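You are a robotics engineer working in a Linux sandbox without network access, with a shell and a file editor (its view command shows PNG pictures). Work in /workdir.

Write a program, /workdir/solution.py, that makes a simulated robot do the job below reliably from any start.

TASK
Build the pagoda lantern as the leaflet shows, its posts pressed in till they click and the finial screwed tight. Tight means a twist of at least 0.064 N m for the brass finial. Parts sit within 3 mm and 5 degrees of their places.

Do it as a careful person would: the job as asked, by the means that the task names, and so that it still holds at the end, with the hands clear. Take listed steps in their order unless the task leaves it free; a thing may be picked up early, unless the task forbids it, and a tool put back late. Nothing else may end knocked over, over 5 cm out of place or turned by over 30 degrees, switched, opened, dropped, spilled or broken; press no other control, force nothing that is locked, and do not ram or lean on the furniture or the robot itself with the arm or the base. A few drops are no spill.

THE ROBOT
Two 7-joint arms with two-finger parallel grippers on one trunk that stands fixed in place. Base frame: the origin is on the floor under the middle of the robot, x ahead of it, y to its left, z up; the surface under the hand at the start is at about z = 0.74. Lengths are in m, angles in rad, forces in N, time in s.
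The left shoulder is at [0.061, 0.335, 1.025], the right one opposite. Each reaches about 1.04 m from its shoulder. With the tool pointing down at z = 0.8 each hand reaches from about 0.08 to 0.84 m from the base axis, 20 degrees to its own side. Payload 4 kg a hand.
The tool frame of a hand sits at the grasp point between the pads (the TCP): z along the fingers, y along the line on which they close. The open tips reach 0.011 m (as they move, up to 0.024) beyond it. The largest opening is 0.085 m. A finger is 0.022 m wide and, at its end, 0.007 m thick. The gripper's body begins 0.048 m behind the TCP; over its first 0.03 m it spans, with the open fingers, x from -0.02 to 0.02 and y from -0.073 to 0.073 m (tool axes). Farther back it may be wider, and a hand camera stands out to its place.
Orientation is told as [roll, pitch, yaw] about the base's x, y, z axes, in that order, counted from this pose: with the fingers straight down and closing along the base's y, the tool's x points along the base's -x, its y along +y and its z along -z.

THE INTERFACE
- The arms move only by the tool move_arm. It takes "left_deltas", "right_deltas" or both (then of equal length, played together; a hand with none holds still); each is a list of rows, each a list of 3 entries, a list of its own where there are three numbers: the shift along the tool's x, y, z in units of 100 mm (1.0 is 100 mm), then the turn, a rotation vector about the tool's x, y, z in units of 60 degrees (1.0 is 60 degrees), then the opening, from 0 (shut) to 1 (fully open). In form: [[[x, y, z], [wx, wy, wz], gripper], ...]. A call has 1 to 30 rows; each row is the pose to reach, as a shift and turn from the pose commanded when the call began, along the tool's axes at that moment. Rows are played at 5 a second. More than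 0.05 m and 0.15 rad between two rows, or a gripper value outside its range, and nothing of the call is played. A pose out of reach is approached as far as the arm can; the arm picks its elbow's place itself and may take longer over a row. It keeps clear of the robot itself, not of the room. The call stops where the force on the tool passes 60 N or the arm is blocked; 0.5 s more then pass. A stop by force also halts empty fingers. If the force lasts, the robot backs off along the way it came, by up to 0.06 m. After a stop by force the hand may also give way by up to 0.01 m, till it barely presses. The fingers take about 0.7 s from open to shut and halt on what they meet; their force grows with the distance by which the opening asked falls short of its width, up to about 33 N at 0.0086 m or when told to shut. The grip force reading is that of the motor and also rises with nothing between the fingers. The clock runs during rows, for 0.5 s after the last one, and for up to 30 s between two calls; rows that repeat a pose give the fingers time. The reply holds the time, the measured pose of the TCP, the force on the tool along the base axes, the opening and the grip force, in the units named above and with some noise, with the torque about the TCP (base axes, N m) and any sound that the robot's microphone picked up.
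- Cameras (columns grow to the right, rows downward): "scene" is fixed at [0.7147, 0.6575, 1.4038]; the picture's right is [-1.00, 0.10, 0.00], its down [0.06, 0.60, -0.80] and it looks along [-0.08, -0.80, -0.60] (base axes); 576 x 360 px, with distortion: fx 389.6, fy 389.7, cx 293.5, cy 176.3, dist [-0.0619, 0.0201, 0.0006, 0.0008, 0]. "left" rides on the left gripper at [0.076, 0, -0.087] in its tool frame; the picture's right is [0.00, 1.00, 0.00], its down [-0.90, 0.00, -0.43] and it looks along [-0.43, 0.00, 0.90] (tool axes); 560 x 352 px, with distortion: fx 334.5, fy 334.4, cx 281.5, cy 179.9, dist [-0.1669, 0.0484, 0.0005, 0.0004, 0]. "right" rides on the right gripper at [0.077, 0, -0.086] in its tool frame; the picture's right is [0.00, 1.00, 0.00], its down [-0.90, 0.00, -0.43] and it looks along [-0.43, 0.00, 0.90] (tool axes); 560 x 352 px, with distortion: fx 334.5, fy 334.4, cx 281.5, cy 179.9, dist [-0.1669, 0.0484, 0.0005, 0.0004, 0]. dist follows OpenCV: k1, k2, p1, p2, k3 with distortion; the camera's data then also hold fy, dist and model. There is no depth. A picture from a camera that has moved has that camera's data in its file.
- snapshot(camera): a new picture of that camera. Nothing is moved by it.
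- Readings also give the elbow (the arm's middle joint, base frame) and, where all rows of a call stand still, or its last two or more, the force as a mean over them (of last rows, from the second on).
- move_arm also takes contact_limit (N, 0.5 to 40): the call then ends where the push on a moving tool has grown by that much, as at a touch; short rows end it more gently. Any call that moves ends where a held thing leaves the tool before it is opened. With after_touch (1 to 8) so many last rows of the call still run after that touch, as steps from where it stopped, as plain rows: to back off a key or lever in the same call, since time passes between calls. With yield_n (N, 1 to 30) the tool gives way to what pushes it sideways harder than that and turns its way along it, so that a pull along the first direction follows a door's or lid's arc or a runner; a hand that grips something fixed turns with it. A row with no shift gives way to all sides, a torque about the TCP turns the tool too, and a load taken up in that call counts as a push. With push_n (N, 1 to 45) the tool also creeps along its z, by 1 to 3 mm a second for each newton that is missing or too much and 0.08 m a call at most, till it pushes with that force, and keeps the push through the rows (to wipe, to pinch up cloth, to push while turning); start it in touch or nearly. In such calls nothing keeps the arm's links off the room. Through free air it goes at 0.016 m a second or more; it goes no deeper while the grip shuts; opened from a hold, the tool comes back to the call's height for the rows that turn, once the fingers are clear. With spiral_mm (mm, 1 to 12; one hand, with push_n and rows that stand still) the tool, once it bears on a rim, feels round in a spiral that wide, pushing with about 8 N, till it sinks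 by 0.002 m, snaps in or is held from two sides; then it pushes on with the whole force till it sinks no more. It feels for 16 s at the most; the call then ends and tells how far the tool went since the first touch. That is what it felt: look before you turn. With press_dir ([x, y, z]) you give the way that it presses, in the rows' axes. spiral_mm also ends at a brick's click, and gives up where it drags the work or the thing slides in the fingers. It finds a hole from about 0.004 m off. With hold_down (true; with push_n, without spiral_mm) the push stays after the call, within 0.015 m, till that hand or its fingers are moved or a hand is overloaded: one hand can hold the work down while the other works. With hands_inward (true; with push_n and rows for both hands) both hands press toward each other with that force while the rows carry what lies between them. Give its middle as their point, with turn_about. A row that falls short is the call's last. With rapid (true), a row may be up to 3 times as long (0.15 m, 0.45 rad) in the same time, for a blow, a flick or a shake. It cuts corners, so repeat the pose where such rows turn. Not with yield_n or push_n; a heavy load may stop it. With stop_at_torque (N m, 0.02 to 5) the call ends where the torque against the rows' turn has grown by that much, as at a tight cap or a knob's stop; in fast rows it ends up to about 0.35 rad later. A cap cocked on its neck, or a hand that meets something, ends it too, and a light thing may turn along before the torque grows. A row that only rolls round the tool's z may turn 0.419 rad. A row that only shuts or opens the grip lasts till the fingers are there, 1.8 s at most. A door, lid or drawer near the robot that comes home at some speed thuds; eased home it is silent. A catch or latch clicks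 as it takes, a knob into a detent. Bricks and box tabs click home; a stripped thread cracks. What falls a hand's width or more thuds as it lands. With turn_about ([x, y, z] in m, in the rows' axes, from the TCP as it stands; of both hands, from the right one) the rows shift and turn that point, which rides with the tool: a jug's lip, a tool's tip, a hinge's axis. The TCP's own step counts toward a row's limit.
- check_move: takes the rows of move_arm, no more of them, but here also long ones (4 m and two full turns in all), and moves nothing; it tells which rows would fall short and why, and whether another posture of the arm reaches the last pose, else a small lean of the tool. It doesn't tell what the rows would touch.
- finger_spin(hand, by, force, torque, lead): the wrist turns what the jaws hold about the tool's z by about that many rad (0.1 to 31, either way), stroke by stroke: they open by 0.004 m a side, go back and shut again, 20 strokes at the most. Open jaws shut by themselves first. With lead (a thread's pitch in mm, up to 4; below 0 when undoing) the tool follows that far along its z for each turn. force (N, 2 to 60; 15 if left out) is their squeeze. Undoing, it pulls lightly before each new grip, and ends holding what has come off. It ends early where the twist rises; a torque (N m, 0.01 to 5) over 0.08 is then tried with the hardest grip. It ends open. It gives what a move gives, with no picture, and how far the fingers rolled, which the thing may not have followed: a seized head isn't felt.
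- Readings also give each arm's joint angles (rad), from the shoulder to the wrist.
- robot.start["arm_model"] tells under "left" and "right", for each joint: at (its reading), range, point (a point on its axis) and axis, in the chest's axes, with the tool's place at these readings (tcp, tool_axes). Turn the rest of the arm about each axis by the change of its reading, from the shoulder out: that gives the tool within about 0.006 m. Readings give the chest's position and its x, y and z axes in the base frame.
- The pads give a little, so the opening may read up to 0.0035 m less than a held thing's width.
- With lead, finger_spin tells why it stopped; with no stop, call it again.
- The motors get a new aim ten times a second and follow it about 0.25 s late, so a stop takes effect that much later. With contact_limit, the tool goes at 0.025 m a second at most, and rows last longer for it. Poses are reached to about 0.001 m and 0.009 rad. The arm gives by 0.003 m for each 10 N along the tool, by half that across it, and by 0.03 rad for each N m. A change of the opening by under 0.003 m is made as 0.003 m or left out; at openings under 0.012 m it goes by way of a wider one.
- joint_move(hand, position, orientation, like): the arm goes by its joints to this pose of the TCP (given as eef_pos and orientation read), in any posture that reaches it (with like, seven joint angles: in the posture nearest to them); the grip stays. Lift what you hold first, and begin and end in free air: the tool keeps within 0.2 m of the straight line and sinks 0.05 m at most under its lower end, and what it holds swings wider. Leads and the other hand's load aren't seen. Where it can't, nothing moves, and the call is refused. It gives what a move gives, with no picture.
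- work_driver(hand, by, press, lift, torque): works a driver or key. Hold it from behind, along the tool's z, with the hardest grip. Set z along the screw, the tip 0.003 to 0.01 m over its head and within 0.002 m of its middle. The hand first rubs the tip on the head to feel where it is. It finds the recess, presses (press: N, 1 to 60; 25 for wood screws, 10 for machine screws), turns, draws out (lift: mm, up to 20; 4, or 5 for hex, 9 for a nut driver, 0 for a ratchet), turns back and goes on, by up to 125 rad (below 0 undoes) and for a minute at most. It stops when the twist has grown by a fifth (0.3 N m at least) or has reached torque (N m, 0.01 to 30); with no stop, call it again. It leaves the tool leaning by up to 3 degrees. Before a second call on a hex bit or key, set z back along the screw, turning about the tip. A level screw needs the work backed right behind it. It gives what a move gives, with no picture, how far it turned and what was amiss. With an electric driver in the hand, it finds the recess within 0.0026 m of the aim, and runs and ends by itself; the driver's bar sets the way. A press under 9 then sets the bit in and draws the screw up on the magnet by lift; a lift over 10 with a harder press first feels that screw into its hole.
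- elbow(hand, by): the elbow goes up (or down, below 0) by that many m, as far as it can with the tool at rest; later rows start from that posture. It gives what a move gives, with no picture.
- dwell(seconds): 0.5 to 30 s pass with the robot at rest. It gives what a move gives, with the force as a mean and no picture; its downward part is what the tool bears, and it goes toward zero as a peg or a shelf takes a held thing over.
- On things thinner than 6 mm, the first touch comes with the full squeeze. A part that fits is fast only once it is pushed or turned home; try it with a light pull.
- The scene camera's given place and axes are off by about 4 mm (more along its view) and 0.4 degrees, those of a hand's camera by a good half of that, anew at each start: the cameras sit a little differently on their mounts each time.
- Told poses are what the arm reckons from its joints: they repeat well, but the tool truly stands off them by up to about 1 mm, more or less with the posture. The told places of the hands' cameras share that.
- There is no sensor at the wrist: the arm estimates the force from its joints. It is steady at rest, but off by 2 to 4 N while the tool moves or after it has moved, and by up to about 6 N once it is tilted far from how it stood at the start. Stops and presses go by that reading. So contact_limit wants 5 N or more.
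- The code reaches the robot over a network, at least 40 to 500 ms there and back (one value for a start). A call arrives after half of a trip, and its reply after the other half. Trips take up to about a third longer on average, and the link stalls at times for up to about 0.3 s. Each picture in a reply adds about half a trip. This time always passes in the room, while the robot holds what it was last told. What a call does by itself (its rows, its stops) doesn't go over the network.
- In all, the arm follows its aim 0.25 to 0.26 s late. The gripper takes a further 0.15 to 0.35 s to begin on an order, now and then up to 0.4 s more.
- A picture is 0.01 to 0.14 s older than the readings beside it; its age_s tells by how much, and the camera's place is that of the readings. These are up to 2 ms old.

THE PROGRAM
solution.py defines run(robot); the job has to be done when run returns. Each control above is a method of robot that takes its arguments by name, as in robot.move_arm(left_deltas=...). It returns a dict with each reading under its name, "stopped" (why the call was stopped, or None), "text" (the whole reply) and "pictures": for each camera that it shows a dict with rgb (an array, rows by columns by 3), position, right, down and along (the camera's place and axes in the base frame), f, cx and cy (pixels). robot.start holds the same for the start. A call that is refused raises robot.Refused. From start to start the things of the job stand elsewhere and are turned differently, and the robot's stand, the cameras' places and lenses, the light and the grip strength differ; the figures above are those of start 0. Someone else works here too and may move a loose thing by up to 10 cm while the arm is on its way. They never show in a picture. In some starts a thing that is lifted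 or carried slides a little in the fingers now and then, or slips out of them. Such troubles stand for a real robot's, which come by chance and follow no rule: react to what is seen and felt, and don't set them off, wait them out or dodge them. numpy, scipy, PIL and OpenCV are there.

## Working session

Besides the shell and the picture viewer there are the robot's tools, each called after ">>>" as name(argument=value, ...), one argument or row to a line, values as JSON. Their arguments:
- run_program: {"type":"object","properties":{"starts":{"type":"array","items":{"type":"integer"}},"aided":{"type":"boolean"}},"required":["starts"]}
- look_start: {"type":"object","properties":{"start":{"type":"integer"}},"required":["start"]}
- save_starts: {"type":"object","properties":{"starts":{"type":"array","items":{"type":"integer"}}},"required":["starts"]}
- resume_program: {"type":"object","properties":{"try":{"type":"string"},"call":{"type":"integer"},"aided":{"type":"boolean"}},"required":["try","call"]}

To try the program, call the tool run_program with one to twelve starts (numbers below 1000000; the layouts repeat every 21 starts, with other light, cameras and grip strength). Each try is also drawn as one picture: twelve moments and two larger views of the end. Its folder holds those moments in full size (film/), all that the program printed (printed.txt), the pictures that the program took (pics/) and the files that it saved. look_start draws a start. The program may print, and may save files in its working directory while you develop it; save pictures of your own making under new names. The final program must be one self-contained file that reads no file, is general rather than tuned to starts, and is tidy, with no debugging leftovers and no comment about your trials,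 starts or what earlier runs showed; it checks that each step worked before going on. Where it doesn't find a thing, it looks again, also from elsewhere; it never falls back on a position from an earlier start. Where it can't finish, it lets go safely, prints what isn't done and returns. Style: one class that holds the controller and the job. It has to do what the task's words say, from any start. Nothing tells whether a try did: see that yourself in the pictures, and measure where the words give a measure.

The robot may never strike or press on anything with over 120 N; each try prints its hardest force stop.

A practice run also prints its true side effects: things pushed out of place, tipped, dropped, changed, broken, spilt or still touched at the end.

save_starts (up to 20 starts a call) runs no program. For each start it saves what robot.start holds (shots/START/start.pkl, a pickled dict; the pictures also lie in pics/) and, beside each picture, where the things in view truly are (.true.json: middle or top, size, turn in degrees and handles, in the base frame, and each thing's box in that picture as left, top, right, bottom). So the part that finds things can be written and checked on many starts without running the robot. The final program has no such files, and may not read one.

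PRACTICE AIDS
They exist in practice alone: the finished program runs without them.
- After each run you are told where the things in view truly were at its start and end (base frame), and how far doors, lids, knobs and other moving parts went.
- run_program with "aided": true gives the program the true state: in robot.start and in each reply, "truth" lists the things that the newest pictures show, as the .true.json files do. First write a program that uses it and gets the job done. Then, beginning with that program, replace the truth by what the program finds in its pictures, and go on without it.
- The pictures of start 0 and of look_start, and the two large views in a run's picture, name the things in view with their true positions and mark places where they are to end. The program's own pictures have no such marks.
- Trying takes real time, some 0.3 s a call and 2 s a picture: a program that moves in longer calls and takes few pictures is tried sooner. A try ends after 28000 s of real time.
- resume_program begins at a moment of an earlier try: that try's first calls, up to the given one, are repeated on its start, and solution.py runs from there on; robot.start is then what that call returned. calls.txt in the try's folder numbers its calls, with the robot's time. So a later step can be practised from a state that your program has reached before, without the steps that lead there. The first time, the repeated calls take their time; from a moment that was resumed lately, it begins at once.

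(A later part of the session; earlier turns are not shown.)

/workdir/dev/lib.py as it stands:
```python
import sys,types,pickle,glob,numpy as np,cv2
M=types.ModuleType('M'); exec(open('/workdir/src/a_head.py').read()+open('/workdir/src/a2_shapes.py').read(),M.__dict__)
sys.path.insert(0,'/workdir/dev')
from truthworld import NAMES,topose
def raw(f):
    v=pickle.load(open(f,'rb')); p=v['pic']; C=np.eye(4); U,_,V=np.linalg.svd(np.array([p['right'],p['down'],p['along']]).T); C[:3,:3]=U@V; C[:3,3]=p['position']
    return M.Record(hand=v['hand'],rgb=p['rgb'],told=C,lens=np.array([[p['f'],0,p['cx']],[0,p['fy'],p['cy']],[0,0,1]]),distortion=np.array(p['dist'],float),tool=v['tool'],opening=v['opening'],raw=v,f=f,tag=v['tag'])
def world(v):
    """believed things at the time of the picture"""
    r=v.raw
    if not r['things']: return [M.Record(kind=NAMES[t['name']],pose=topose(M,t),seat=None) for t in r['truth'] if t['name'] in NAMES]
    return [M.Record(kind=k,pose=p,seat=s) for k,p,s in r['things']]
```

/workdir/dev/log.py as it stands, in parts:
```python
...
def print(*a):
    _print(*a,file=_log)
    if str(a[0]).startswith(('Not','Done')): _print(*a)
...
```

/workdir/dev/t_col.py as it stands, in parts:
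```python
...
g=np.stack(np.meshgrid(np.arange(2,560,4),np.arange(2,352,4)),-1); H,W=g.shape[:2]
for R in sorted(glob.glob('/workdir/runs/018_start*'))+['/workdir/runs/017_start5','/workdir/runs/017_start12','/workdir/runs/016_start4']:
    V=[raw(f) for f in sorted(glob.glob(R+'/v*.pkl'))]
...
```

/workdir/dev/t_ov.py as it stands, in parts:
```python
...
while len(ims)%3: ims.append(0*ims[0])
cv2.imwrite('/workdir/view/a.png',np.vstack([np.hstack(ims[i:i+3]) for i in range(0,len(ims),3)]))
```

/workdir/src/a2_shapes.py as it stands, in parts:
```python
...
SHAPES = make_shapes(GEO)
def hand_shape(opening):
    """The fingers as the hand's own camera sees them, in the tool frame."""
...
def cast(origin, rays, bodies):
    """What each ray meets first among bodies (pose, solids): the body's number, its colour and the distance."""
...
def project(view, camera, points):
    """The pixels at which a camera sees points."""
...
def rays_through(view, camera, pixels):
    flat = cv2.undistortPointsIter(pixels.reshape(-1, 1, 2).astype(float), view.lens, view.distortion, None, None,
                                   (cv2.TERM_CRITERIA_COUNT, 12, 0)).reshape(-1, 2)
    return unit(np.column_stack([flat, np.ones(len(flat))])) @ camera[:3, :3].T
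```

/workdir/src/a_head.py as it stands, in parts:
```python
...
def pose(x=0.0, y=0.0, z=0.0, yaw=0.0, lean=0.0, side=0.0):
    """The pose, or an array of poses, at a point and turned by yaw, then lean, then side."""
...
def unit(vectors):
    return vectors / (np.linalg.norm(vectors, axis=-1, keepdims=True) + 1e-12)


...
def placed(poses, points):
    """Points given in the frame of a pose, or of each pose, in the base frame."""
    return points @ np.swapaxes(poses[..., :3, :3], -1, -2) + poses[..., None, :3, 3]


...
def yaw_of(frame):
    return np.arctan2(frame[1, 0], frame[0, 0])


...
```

```bash
cd /workdir; cat > src/d1_fit.py <<'E'
    # ---------------------------------------------------------------- fitting shapes to pictures

    def camera(self, view):
        return view.told @ self.mount[view.hand]

    def sample(self, view, pixels):
        """The picture's colours at pixels, balanced so that the table is grey."""
        columns, rows = np.moveaxis(pixels.astype(np.float32), -1, 0)
        return cv2.remap(view.rgb, columns, rows, cv2.INTER_LINEAR, borderMode=cv2.BORDER_REPLICATE) * self.balance[view.hand]

    def scene(self, view, things):
        """The bodies in a picture: the given things, then all others, then the hand."""
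        others = [other for other in self.things if not any(other is thing for thing in things)]
        return [(thing.pose, SHAPES[thing.kind]) for thing in things + others] + [(view.tool, hand_shape(view.opening))]

    def outline(self, view, things):
        """Points on the things' visible outlines, with their pixels, normals and the colours on both sides."""
        camera, points, tangents, inner = self.camera(view), [], [], []
        for thing in things:
            for piece in SHAPES[thing.kind]:
                corners = placed(thing.pose, piece.points)
                local = (corners - camera[:3, 3]) @ camera[:3, :3]
                if piece.sharp and local[:, 2].min() > 0.02:
                    flat = (local[:, :2] / local[:, 2:] * view.lens[0, 0]).astype(np.float32)
                    ring = cv2.convexHull(flat, returnPoints=False).ravel()
                    ring = np.append(ring, ring[0])
                    lengths = np.append(0, np.cumsum(np.linalg.norm(np.diff(flat[ring], axis=0), axis=1)))
                    side, share = np.divmod(np.interp(np.arange(1, lengths[-1], 3), lengths, range(len(ring))), 1)
                    start, end = corners[ring[side.astype(int)]], corners[ring[side.astype(int) + 1]]
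                    points += list(start + share[:, None] * (end - start))
                    tangents += list(unit(end - start))
                    inner += [piece.colour] * len(side)
        points, tangents, inner = np.reshape(points, (-1, 3)), np.reshape(tangents, (-1, 3)), np.array(inner, "U5")
        pixels = project(view, camera, points)
        normals = unit(project(view, camera, points + 1e-4 * tangents) - pixels) @ [[0, -1], [1, 0]]
        shown = np.flatnonzero(((pixels > 3) & (pixels < np.array(view.rgb.shape[1::-1]) - 4)).all(1))
        outer = inner.copy()
        if len(shown):
            probes = pixels[shown] + np.array([-1.6, 0.3, 2.0])[:, None, None] * normals[shown]
            hits = cast(camera[:3, 3], rays_through(view, camera, probes), self.scene(view, things))
            owner, colour, depth = (hit.reshape(3, -1) for hit in hits)
            outer[shown] = colour[2]
            far = np.linalg.norm(points[shown] - camera[:3, 3], axis=1)
            shown = shown[(owner[0] < len(things)) & (colour[0] == inner[shown]) & (depth[0] > far - 0.03)
                          & (colour[1:] != inner[shown]).all(0) & (colour != "hand").all(0)]
        return Record(points=points[shown], pixels=pixels[shown], normals=normals[shown],
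                      inner=inner[shown], outer=outer[shown])

    def edges(self, view, things, reach):
        """Looks across the things' outlines, as far as the reach, for the edges that the picture has."""
        marks = self.outline(view, things)
        marks.found = np.zeros(len(marks.points), bool)
        if not len(marks.points):
            return marks
        far = np.linalg.norm(marks.points.mean(0) - view.told[:3, 3])
        span = max(reach * view.lens[0, 0] / far, 2.0)
        steps = np.arange(-span - 1.5, span + 1.51, 0.25)
        lines = marks.pixels[:, None] + steps[:, None] * marks.normals[:, None]
        along = marks.normals[:, None, ::-1] * (1, -1)
        colours = sum(self.sample(view, lines + shift * along) for shift in (-1, 0, 1)) / 3
        change = np.zeros(colours[:, 12:, 0].shape)
        for names, sign in ((marks.inner, 1), (marks.outer, -1)):
            for name in set(names):
                like = likeness(colours[names == name], name or "table")
                change[names == name] += np.maximum(sign * (like[:, :-12] - like[:, 12:]), 0)
        slope = 4 * np.linalg.norm(gaussian_filter1d(colours, 2.4, axis=1, order=1), axis=-1)[:, 6:-6]
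        peak = (slope[:, 1:-1] >= slope[:, :-2]) & (slope[:, 1:-1] > slope[:, 2:])
        strength = peak * (slope * np.minimum(change, 1))[:, 1:-1]
        best = (strength / (1 + (steps[7:-7] / span) ** 2)).argmax(1)
        before, at, after = (np.take_along_axis(slope, best[:, None] + step, 1)[:, 0] for step in range(3))
        offsets = steps[best + 7] + 0.125 * (before - after) / np.minimum(before - 2 * at + after, -1e-6)
        marks.pixels = marks.pixels + offsets[:, None] * marks.normals
        marks.found = strength[np.arange(len(best)), best] > 4
        return marks

    def fit(self, things, views, slack, reach=0.008, mount_slack=0.0):
        """Moves things as one till their outlines lie on the pictures' edges; tells the share that then does.

        The slack says how freely they shift along, and turn about, the base's axes; the mount's slack says
        the same of the camera of the first view.
        """
        hand, scales = views[0].hand, np.concatenate([slack, mount_slack * np.ones(6)])
        for share in (1, 0.6, 0.3, 0.1, 0.05):
            marks = [self.edges(view, things, share * reach) for view in views]
            pivot = pose(*things[0].pose[:3, 3])

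            def errors(change):
                motion, mount = pivot @ nudge(change[:6]) @ np.linalg.inv(pivot), nudge(change[6:])
                return np.concatenate([((project(view, self.camera(view) @ mount, placed(motion, mark.points))
                                         - mark.pixels) * mark.normals).sum(1)[mark.found]
                                       for view, mark in zip(views, marks)])

            start, step = errors(np.zeros(12)), np.zeros(12)
            slopes = np.column_stack([(errors(0.01 * change) - start) / 0.01 for change in np.diag(scales)])
            for width in np.geomspace(max(2 * np.abs(start).mean() if len(start) else 0, 0.5), 0.4 + share, 8):
                weighted = slopes.T / (1 + ((start + slopes @ step) / width) ** 2)
                step = np.linalg.solve(weighted @ slopes + np.eye(12), -weighted @ start)
            left = errors(step * scales)
            for thing in things:
                thing.pose = pivot @ nudge((step * scales)[:6]) @ np.linalg.inv(pivot) @ thing.pose
            self.mount[hand] = self.mount[hand] @ nudge((step * scales)[6:])
        self.last = Record(marks=marks, left=left)
        return (abs(left) < 1).sum() / max(sum(len(mark.found) for mark in marks), 20)

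E
cat >> src/a2_shapes.py <<'E'


def nudge(numbers):
    """The pose of a small shift and a small rotation vector."""
    result = pose(*numbers[:3])
    result[:3, :3] = Rotation.from_rotvec(numbers[3:]).as_matrix()
    return result


COLOURS = {"blue": (-0.35, 0.17, 0.08, 1.5), "brass": (0.06, 0.5, -2.0, -0.38), "wood": (0.13, 0.3, -0.42, -0.15),
           "pink": (0.09, 0.45, -0.06, 0.15), "table": (-0.06, 0.06, -0.07, 0.07)}


def likeness(colours, name):
    """How far colours are that of a material, from 0 to 1; holes and white count against the rest of their row."""
    if name in ("hole", "white"):
        level = np.log(colours[..., 2 if name == "white" else 1] + 8)
        return np.clip(2 * (level - level.mean(-1, keepdims=True)) * (1 if name == "white" else -1) + 0.5, -1, 2)
    red, green, blue = np.moveaxis(np.log(colours + 8), -1, 0)
    least_red, most_red, least_blue, most_blue = COLOURS[name]
    inside = np.min([red - green - least_red, most_red - red + green,
                     blue - green - least_blue, most_blue - blue + green], 0)
    return np.clip(0.5 + inside / 0.06, 0, 1)
E
cat >> dev/lib.py <<'E'
exec('class See:\n'+open('/workdir/src/d1_fit.py').read(),M.__dict__)
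import copy
PLANAR=np.array([0.01,0.01,0,0,0,0.1]); FREE=np.array([0.01,0.01,0.01,0.05,0.05,0.1]); MOUNT=np.array([0.002]*3+[0.004]*3)
def load(R):
    V=[raw(f) for f in sorted(glob.glob(R+'/v*.pkl'))]
    for v in V: v.rgb=v.rgb.astype(np.float32)
    s=M.See(); s.mount={h:np.eye(4) for h in M.HANDS}; s.balance={}
    for h in M.HANDS:
        px=np.concatenate([v.rgb[:220:4,::4].reshape(-1,3) for v in V[:6] if v.hand==h])+1
        ok=(px.max(1)/px.min(1)<1.35)&(px.min(1)>80); s.balance[h]=160/np.median(px[ok],0)
    return s,V
def calibrate(s,V,verbose=False):
    s.things=world([v for v in V if v.tag=='cal'][0]); P=[t for t in s.things if t.kind=='plinth'][0]; s.cal={}
    for h in M.HANDS:
        vs=[v for v in V if v.tag in('cal','survey') and v.hand==h][:7]
        q=s.fit([P],vs,PLANAR,0.008,MOUNT); s.cal[h]=P.pose.copy()
        if verbose: print(' ',h,'q %.2f'%q,'med %.2f'%np.median(abs(s.last.left)),'pose',(P.pose[:3,3]*1e3).round(2),round(M.yaw_of(P.pose),4),'mount',(s.mount[h][:3,3]*1e3).round(2),(M.Rotation.from_matrix(s.mount[h][:3,:3]).as_rotvec()*1e3).round(1))
def draw(v,marks,sc=1):
    im=cv2.resize(v.rgb[:,:,::-1].astype(np.uint8),None,fx=sc,fy=sc,interpolation=cv2.INTER_CUBIC)
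    for p,ok,e in zip(marks.pixels,marks.found,marks.err):
        x,y=((p+0.5)*sc).astype(int); cv2.circle(im,(int(x),int(y)),sc//2,(0,255,0) if ok and abs(e)<1 else (0,255,255) if ok else (0,0,255),-1)
    return im
def shown(s,v,things,sc=1):
    m=s.edges(v,things,0); p=M.project(v,s.camera(v),m.points); m.err=((p-m.pixels)*m.normals).sum(1); m.pixels=p
    return draw(v,m,sc)
def montage(ims,cols=3,out='/workdir/view/a.png'):
    ims=list(ims)
    while len(ims)%cols: ims.append(0*ims[0])
    cv2.imwrite(out,np.vstack([np.hstack(ims[i:i+cols]) for i in range(0,len(ims),cols)]))
RUNS=sorted(glob.glob('/workdir/runs/018_start*'))
np.set_printoptions(suppress=True,linewidth=220)
E
cat > dev/t_cal.py <<'E'
from lib import *
import time
for R in RUNS:
    s,V=load(R); print(R[-8:]); t=time.time(); calibrate(s,V,True)
print(time.time()-t)
E
export OMP_NUM_THREADS=1 OPENBLAS_NUM_THREADS=1; cd dev; python3 t_cal.py
```

```text
8_start0
  left q 0.84 med 0.27 pose [663.43 -10.28 740.  ] -3.1295 mount [-1.23 -3.18  0.45] [-3.2 -0.7  0.4]
  right q 0.85 med 0.30 pose [664.32 -10.13 740.  ] -3.1276 mount [-2.72  4.4  -5.1 ] [ 1.4  2.8 -1.7]
8_start1
  left q 0.85 med 0.24 pose [616.51  10.52 740.  ] -1.5424 mount [ 0.68  0.55 -0.98] [-0.6 -2.9 -2.8]
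  right q 0.84 med 0.19 pose [616.7   10.32 740.  ] -1.5451 mount [-0.48 -0.95  1.32] [-6.6  2.5  0.4]
_start10
  left q 0.86 med 0.19 pose [645.8  -30.93 740.  ] -1.8168 mount [-0.31 -0.64 -0.18] [-2.4  2.8 -1.1]
  right q 0.86 med 0.31 pose [645.47 -31.66 740.  ] -1.8163 mount [ 1.1  -3.09 -1.85] [-1.3  1.2 -1.1]
_start11
  left q 0.86 med 0.21 pose [641.48  23.64 740.  ] -1.5844 mount [-0.59 -1.54  1.35] [-2.9  1.4  2.1]
  right q 0.84 med 0.31 pose [640.37  24.64 740.  ] -1.5835 mount [-1.07  2.61 -0.23] [3.2 9.7 0.9]
8_start2
  left q 0.85 med 0.22 pose [654.92 -20.85 740.  ] -1.4679 mount [ 0.96  0.24 -5.93] [-6.7  0.  -2.4]
  right q 0.85 med 0.23 pose [655.73 -20.44 740.  ] -1.4679 mount [-0.12 -0.85 -1.72] [-5.2  7.  -1.7]
8_start3
  left q 0.85 med 0.24 pose [612.23  18.2  740.  ] -1.6039 mount [-0.65  0.66 -2.86] [-1.  -3.5 -3.3]
  right q 0.84 med 0.23 pose [613.5   18.48 740.  ] -1.6035 mount [-0.38  0.54  6.35] [ 0.7  4.2 -1.1]
8_start6
  left q 0.85 med 0.23 pose [632.14 127.27 740.  ] -1.619 mount [ 1.49 -0.05  1.46] [-6.9 -7.1  1.5]
  right q 0.87 med 0.24 pose [632.72 125.8  740.  ] -1.6167 mount [ 0.68  0.53 -3.36] [-0.4  0.6 -1.8]
8_start7
  left q 0.89 med 0.26 pose [676.8   69.02 740.  ] -1.4716 mount [ 2.62 -1.51 -1.58] [-3.5 -2.  -2.6]
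  right q 0.88 med 0.23 pose [676.61  68.68 740.  ] -1.4725 mount [ 0.92 -1.73  0.94] [-3.1 -1.4 -3.3]
8_start8
  left q 0.86 med 0.23 pose [710.42 -22.53 740.  ] 1.485 mount [-1.03  2.2  -6.48] [-5.3  1.2 -1.2]
  right q 0.88 med 0.21 pose [709.98 -23.28 740.  ] 1.4843 mount [ 0.28  0.9  -0.85] [-0.3  5.4  2.2]
8_start9
  left q 0.86 med 0.18 pose [589.63   0.07 740.  ] -0.1447 mount [-1.83 -1.27 -2.7 ] [-1.5  2.2 -0.6]
  right q 0.86 med 0.25 pose [589.33   1.86 740.  ] -0.1441 mount [ 0.2  -1.53 -3.7 ] [-2.9  2.4  4.8]
2.9160654544830322
```

```bash
cd /workdir; ls; ls src dev; wc -l src/*.py; cat src/a_head.py src/a2_shapes.py
```

```text
dev
pics
runs
sheet.py
shots
solution.py
src
start0
view
dev:
base.py
cam.py
col.pkl
crop.py
e1.py
fit1.py
idx.py
lib.py
log.py
mont.py
ortho.py
t_cal.py
t_col.py
t_col2.py
t_dbg.py
t_job.py
t_ov.py
t_plan.py
truthworld.py
vmont.py

src:
a2_shapes.py
a_head.py
b_arm.py
c_plan.py
d1_fit.py
d_truth.py
e_job.py
  126 src/a2_shapes.py
  150 src/a_head.py
  117 src/b_arm.py
  223 src/c_plan.py
  104 src/d1_fit.py
   79 src/d_truth.py
  277 src/e_job.py
 1076 total
"""Builds the pagoda lantern: four posts, the votive, four panes, the roof and the finial.

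Poses are 4 x 4 matrices in the base frame. A thing's own frame lies in the middle of its
foot, with z up its axis. Lengths are in m, angles in rad, forces in N.
"""
from types import SimpleNamespace as Record

import cv2
import numpy as np
from scipy.ndimage import gaussian_filter1d, map_coordinates
from scipy.optimize import least_squares
from scipy.spatial import ConvexHull
from scipy.spatial.transform import Rotation

HANDS = ("left", "right")
UP = np.array([0.0, 0.0, 1.0])
TABLE = 0.74

# The arm and the gripper.
UPPER_ARM, FOREARM, WRIST, REACH = 0.4208, 0.3143, 0.3095, 0.724
FULL_OPENING, PAD = 0.085, 0.011
FLIP = np.diag([1.0, -1.0, -1.0, 1.0])

# The map of the table: its corner, the size of a cell and the number of cells.
MAP_CORNER, CELL, MAP_SIZE = np.array([0.3, -0.7]), 0.002, (400, 700)

# The room that each thing takes, as boxes (half length, half width, bottom, top).
BOXES = {
    "plinth": [(0.072, 0.072, 0.0, 0.024), (0.026, 0.026, 0.024, 0.033)],
    "post": [(0.008, 0.008, 0.0, 0.117)],
    "votive": [(0.02, 0.02, 0.0, 0.06)],
    "pane": [(0.0455, 0.0015, 0.0, 0.094)],
    "roof": [(0.081, 0.081, 0.0, 0.03), (0.048, 0.048, 0.03, 0.046), (0.028, 0.028, 0.046, 0.06),
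             (0.016, 0.016, 0.06, 0.08), (0.003, 0.003, 0.08, 0.089)],
    "finial": [(0.0135, 0.0135, 0.0, 0.04)],
    "post block": [(0.055, 0.055, 0.0, 0.022)],
    "pane block": [(0.055, 0.095, 0.0, 0.026)],
}

# How each part is held: its width and the jaws' gap around it, the height of the grip on it,
# the least height of a fingertip over the table, the number of ways round, the greatest lean.
GRIPS = {
    "plinth": Record(width=0.052, gap=0.07, height=0.03, floor=0.0255, ways=24, lean=0.31),
    "post": Record(width=0.016, gap=0.032, height=0.099, floor=0.0035, ways=4, lean=1.05),
    "votive": Record(width=0.04, gap=0.054, height=0.053, floor=0.0035, ways=24, lean=1.05),
    "pane": Record(width=0.003, gap=0.018, height=0.077, floor=0.0035, ways=2, lean=0.85),
    "roof": Record(width=0.032, gap=0.052, height=0.07, floor=0.0605, ways=4, lean=0.75),
    "finial": Record(width=0.027, gap=0.044, height=0.022, floor=0.0035, ways=36, lean=1.05),
}
FINIAL_LYING = Record(tilt=1.47, height=0.0115)
STUD_HEIGHT, THREAD_LENGTH, THREAD_PITCH = 0.086, 0.006, 0.001
TIGHT = 0.13
STOPOVER = 3.0


def pose(x=0.0, y=0.0, z=0.0, yaw=0.0, lean=0.0, side=0.0):
    """The pose, or an array of poses, at a point and turned by yaw, then lean, then side."""
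    x, y, z, yaw, lean, side = np.broadcast_arrays(x, y, z, yaw, lean, side)
    turns = Rotation.from_euler("ZYX", np.stack([yaw, -lean, side], -1).reshape(-1, 3))
    result = np.tile(np.eye(4), x.shape + (1, 1))
    result[..., :3, :3] = turns.as_matrix().reshape(x.shape + (3, 3))
    result[..., :3, 3] = np.stack([x, y, z], -1)
    return result


def tool(*numbers, **named):
    """A pose of the tool: fingers down, the camera on the side of yaw, the fingers leaning there."""
    return pose(*numbers, **named) @ FLIP


def tool_numbers(tools, near=0.0):
    """The inverse of tool(), with the yaw that lies nearest to the given one."""
    yaw = near + wrap(np.arctan2(tools[..., 1, 0], tools[..., 0, 0]) - near)
    lean = np.arcsin(np.clip(tools[..., 2, 0], -1, 1))
    side = np.arctan2(-tools[..., 2, 1], -tools[..., 2, 2])
    return np.concatenate([tools[..., :3, 3], np.stack([yaw, lean, side], -1)], -1)


def wrap(angle):
    return (angle + np.pi) % (2 * np.pi) - np.pi


def unit(vectors):
    return vectors / (np.linalg.norm(vectors, axis=-1, keepdims=True) + 1e-12)


def raised(poses, by):
    return pose(z=by) @ poses


def placed(poses, points):
    """Points given in the frame of a pose, or of each pose, in the base frame."""
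    return points @ np.swapaxes(poses[..., :3, :3], -1, -2) + poses[..., None, :3, 3]


def distance(first, second):
    return np.linalg.norm(first[..., :3, 3] - second[..., :3, 3], axis=-1)


def yaw_of(frame):
    return np.arctan2(frame[1, 0], frame[0, 0])


def upright(frame):
    return frame[2, 2] > 0.9


def box_points(box, count=2):
    length, width, bottom, top = box
    steps = np.linspace(-1, 1, count)
    return np.array([(length * a, width * b, (bottom + top + (top - bottom) * c) / 2)
                     for a in steps for b in steps for c in steps])


def fingertip(opening):
    """How far the fingertips reach beyond the TCP."""
    return np.sqrt(0.0575 ** 2 - (opening / 2 - 0.0057) ** 2) - 0.033


def hand_points(opening):
    """Points on the fingers, and on the rest of the hand, in the tool frame."""
    half, tip = opening / 2, fingertip(opening)
    outline = [(0, 0, 11), (7, 0, 11), (0, 8, 11), (8, 8, 11), (0, 16, 11), (10, 16, 11),
               (0, 26, 11), (12, 26, 11), (0, 37, 11), (8, 40, 19), (15, 42, 19), (24, 44, 13),
               (32, 51, 13), (36, 60, 10), (6, 52, 19), (18, 54, 19)]
    fingers = [(a * width / 1e3, b * (half + out / 1e3), tip - back / 1e3)
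               for out, back, width in outline for a in (-1, 0, 1) for b in (-1, 1)]
    body = [(x, y, -0.048) for x in (-0.02, 0, 0.02) for y in np.linspace(-1, 1, 9) * (half + 0.04)]
    body += [(x, y, z) for x in (-0.02, 0.02) for y in np.linspace(-0.066, 0.066, 9) for z in (-0.062, -0.08)]
    body += [(x, y, -0.087 + 0.47 * (x - 0.076)) for x in np.linspace(0.04, 0.1, 5) for y in (-0.021, 0, 0.021)]
    body += [(x, y, z) for x, z in ((0.108, -0.1), (-0.045, -0.1), (-0.068, -0.1), (-0.068, -0.12),
                                    (-0.068, -0.14)) for y in (-0.024, -0.008, 0.008, 0.024)]
    body += [(0.09, y, z) for y in np.linspace(-0.045, 0.045, 5) for z in (-0.15, -0.19)]
    body += [(0.046 * np.cos(a), 0.046 * np.sin(a), z) for a in np.arange(10) * np.pi / 5
             for z in np.linspace(-0.095, -0.35, 11)]
    return np.array(fingers), np.array(body)


def seats(kind):
    """Where parts of a kind belong, in the plinth's frame: a list of places, each in every way round."""
    quarters = np.arange(4) * np.pi / 2
    if kind == "post":
        return [pose(yaw=turn) @ pose(0.05, 0.05, 0.013, quarters) for turn in quarters]
    if kind == "pane":
        return [pose(yaw=turn) @ pose(0.0, 0.05, 0.024, quarters[::2]) for turn in quarters]
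    if kind == "roof":
        return [pose(z=0.119, yaw=quarters)]
    height = 0.024 if kind == "votive" else 0.119 + STUD_HEIGHT
    return [pose(z=height, yaw=np.arange(12) * np.pi / 6)]

def solid(colour, points, sharp=True):
    """A convex piece of a thing; its outline is fitted to pictures if it is sharp."""
    hull = ConvexHull(points)
    return Record(colour=colour, points=np.array(points)[hull.vertices], sharp=sharp,
                  planes=np.unique(hull.equations.round(7), axis=0))


def slab(length, width, bottom, top, x=0.0, y=0.0):
    """The corners of a box that is given in mm."""
    return (box_points((length, width, bottom, top)) + (x, y, 0)) / 1e3


def lathed(*profile, sides=32):
    """Points on a turned shape whose radii and heights are given in mm."""
    angles = np.arange(sides) * 2 * np.pi / sides
    return np.array([(radius * np.cos(a), radius * np.sin(a), z) for radius, z in profile for a in angles]) / 1e3


def rods(radius, *path):
    """Straight pieces of a round rod along a level or sloping path that is given in mm."""
    pieces = []
    for start, end in zip(np.array(path[:-1]), np.array(path[1:])):
        x, y, z = end - start
        frame = pose(*start / 1e3, np.arctan2(y, x), np.arctan2(z, np.hypot(x, y)) - np.pi / 2)
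        pieces.append(placed(frame, lathed((radius, 0), (radius, np.linalg.norm(end - start)), sides=12)))
    return pieces


def fourfold(colour, *pieces):
    return [solid(colour, placed(pose(yaw=turn * np.pi / 2), points)) for points in pieces for turn in range(4)]


def make_shapes(G):
    g = Record(**G)
    return {
    "plinth": [solid("brass", slab(72, 72, 0, g.trim)), solid("blue", slab(g.body, g.body, g.trim, 24)),
               solid("brass", lathed((g.ro, 24), (g.ro, g.rz))), solid("blue", lathed((g.ri, g.rz - 1), (g.ri, g.rz + 0.02))),
               *fourfold("hole", slab(g.sock, g.sock, 23, 24.02, 50, 50))],
    "post": [solid("blue", slab(4, 4, 11, 117)), solid("blue", slab(5, 5, 0, 11), False),
             *fourfold("blue", np.vstack([slab(g.bar, g.bar, g.tenon, g.taper, g.pw - g.bar, g.pw - g.bar),
                                          slab(g.tipbar, g.tipbar, 117, 117, g.pw - g.tipbar, g.pw - g.tipbar)]))],
    "votive": [solid("pink", lathed((g.vr, 0), (g.vr, g.vz - g.vc), (g.vr - g.vc, g.vz)))],
    "pane": [solid("white", np.vstack([slab(g.pl, g.pt, g.pc, 94 - g.pc), slab(g.pl - g.pd, g.pt, 0, 94)]))],
    "roof": [solid("blue", np.vstack([slab(79, 79, 6, 10), slab(48, 48, 24, 24)]), False),
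             solid("blue", np.vstack([slab(48, 48, 24, 24), slab(16, 16, 54, 54)]), False),
             solid("blue", slab(16, 16, 54, 80), False), solid("brass", lathed((g.sr, 80), (g.sr, g.sz), sides=12)),
             *fourfold("brass", *rods(g.rib, (17, 17, g.r0), (32, 32, g.r1), (48, 48, g.r2), (64, 64, g.r3), (79, 79, g.r4)),
                       *rods(g.eave, (g.e2w, -78, g.e2), (g.e1w, -45, g.e1), (g.e0w, 0, g.e0), (g.e1w, 45, g.e1), (g.e2w, 78, g.e2)))],
    "finial": [solid("brass", lathed((g.f0, 0), (g.f0, g.f1), (g.fn, g.f2), sides=20)), solid("brass", lathed((g.fn, 3), (g.fn, 14), sides=20)),
               solid("brass", lathed((g.b0, 11), (g.b1, 14), (g.b2, 18), (g.b3, 22), (g.b4, 26), (g.b5, 31), (g.b6, 36), (g.b7, 40), sides=24))],
    "post block": [solid("wood", slab(g.qb, g.qb, 0, g.qz)), *fourfold("hole", slab(g.qh, g.qh, 21, g.qz + 0.02, 30, 30))],
    "pane block": [solid("wood", slab(g.nw, g.nl, 0, g.nz)),
                   *[solid("hole", slab(g.sl, g.sw, 25, g.nz + 0.02, 0, y)) for y in (-75, -25, 25, 75)]],
    }


GEO = dict(trim=4, body=68, ro=26, ri=22.7, rz=33, sock=6, bar=2.95, tipbar=1.85, pw=8, tenon=12, taper=110,
           vr=20, vz=60, vc=0.5, pl=45.5, pt=1.5, pc=3, pd=2, sr=3, sz=89, rib=2, r0=58, r1=42, r2=31, r3=25, r4=25,
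           eave=1, e0=12, e1=15, e2=24, e0w=79, e1w=79, e2w=79, f0=12, f1=3.5, f2=5, fn=8, b0=8, b1=10.8, b2=12.8, b3=13.5,
           b4=12.8, b5=10, b6=5.5, b7=1, qb=55, qz=22, qh=6, nw=55, nl=95, nz=26, sl=46, sw=2)
SHAPES = make_shapes(GEO)


def hand_shape(opening):
    """The fingers as the hand's own camera sees them, in the tool frame."""
    half, tip = opening * 500, fingertip(opening) * 1e3
    pieces = ([(-0.5, -0.5, 11.5), (8, -0.5, 11.5), (-0.5, 38, 11.5), (14, 38, 11.5), (13, 22, 11.5)],
              [(5, 36, 20), (5, 58, 20), (20, 58, 20), (20, 36, 20)],
              [(14, 36, 14), (14, 60, 14), (30, 40, 14), (62 - half / 2, 66, 14), (62 - half / 2, 85, 14)])
    return [solid("hand", np.array([(a * width, side * (half + out), tip - back) for out, back, width in piece
                                    for a in (-1, 1)]) / 1e3) for piece in pieces for side in (-1, 1)]


def cast(origin, rays, bodies):
    """What each ray meets first among bodies (pose, solids): the body's number, its colour and the distance."""
    owner, colour = np.full(len(rays), -1), np.full(len(rays), "", "U5")
    depth = np.full(len(rays), np.inf)
    for number, (frame, solids) in enumerate(bodies):
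        start, along = (origin - frame[:3, 3]) @ frame[:3, :3], rays @ frame[:3, :3]
        for piece in solids:
            rate = along @ piece.planes[:, :3].T + 1e-12
            reach = -(start @ piece.planes[:, :3].T + piece.planes[:, 3]) / rate
            enter, leave = np.where(rate < 0, reach, 0).max(1), np.where(rate < 0, np.inf, reach).min(1)
            hit = enter < np.minimum(leave, depth)
            owner[hit], colour[hit], depth[hit] = number, piece.colour, enter[hit]
    return owner, colour, depth


def project(view, camera, points):
    """The pixels at which a camera sees points."""
    local = (points - camera[:3, 3]) @ camera[:3, :3]
    x, y = np.moveaxis(np.clip(local[..., :2] / np.maximum(local[..., 2:], 1e-3), -1.5, 1.5), -1, 0)
    k1, k2, p1, p2, k3 = view.distortion
    r = x * x + y * y
    scale = 1 + r * (k1 + r * (k2 + r * k3))
    bent = x * scale + 2 * p1 * x * y + p2 * (r + 2 * x * x), y * scale + p1 * (r + 2 * y * y) + 2 * p2 * x * y
    return np.stack(bent, -1) * view.lens.diagonal()[:2] + view.lens[:2, 2]


def rays_through(view, camera, pixels):
    flat = cv2.undistortPointsIter(pixels.reshape(-1, 1, 2).astype(float), view.lens, view.distortion, None, None,
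                                   (cv2.TERM_CRITERIA_COUNT, 12, 0)).reshape(-1, 2)
    return unit(np.column_stack([flat, np.ones(len(flat))])) @ camera[:3, :3].T


def nudge(numbers):
    """The pose of a small shift and a small rotation vector."""
    result = pose(*numbers[:3])
    result[:3, :3] = Rotation.from_rotvec(numbers[3:]).as_matrix()
    return result


COLOURS = {"blue": (-0.35, 0.17, 0.08, 1.5), "brass": (0.06, 0.5, -2.0, -0.38), "wood": (0.13, 0.3, -0.42, -0.15),
           "pink": (0.09, 0.45, -0.06, 0.15), "table": (-0.06, 0.06, -0.07, 0.07)}


def likeness(colours, name):
    """How far colours are that of a material, from 0 to 1; holes and white count against the rest of their row."""
    if name in ("hole", "white"):
        level = np.log(colours[..., 2 if name == "white" else 1] + 8)
        return np.clip(2 * (level - level.mean(-1, keepdims=True)) * (1 if name == "white" else -1) + 0.5, -1, 2)
    red, green, blue = np.moveaxis(np.log(colours + 8), -1, 0)
    least_red, most_red, least_blue, most_blue = COLOURS[name]
    inside = np.min([red - green - least_red, most_red - red + green,
                     blue - green - least_blue, most_blue - blue + green], 0)
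    return np.clip(0.5 + inside / 0.06, 0, 1)
```

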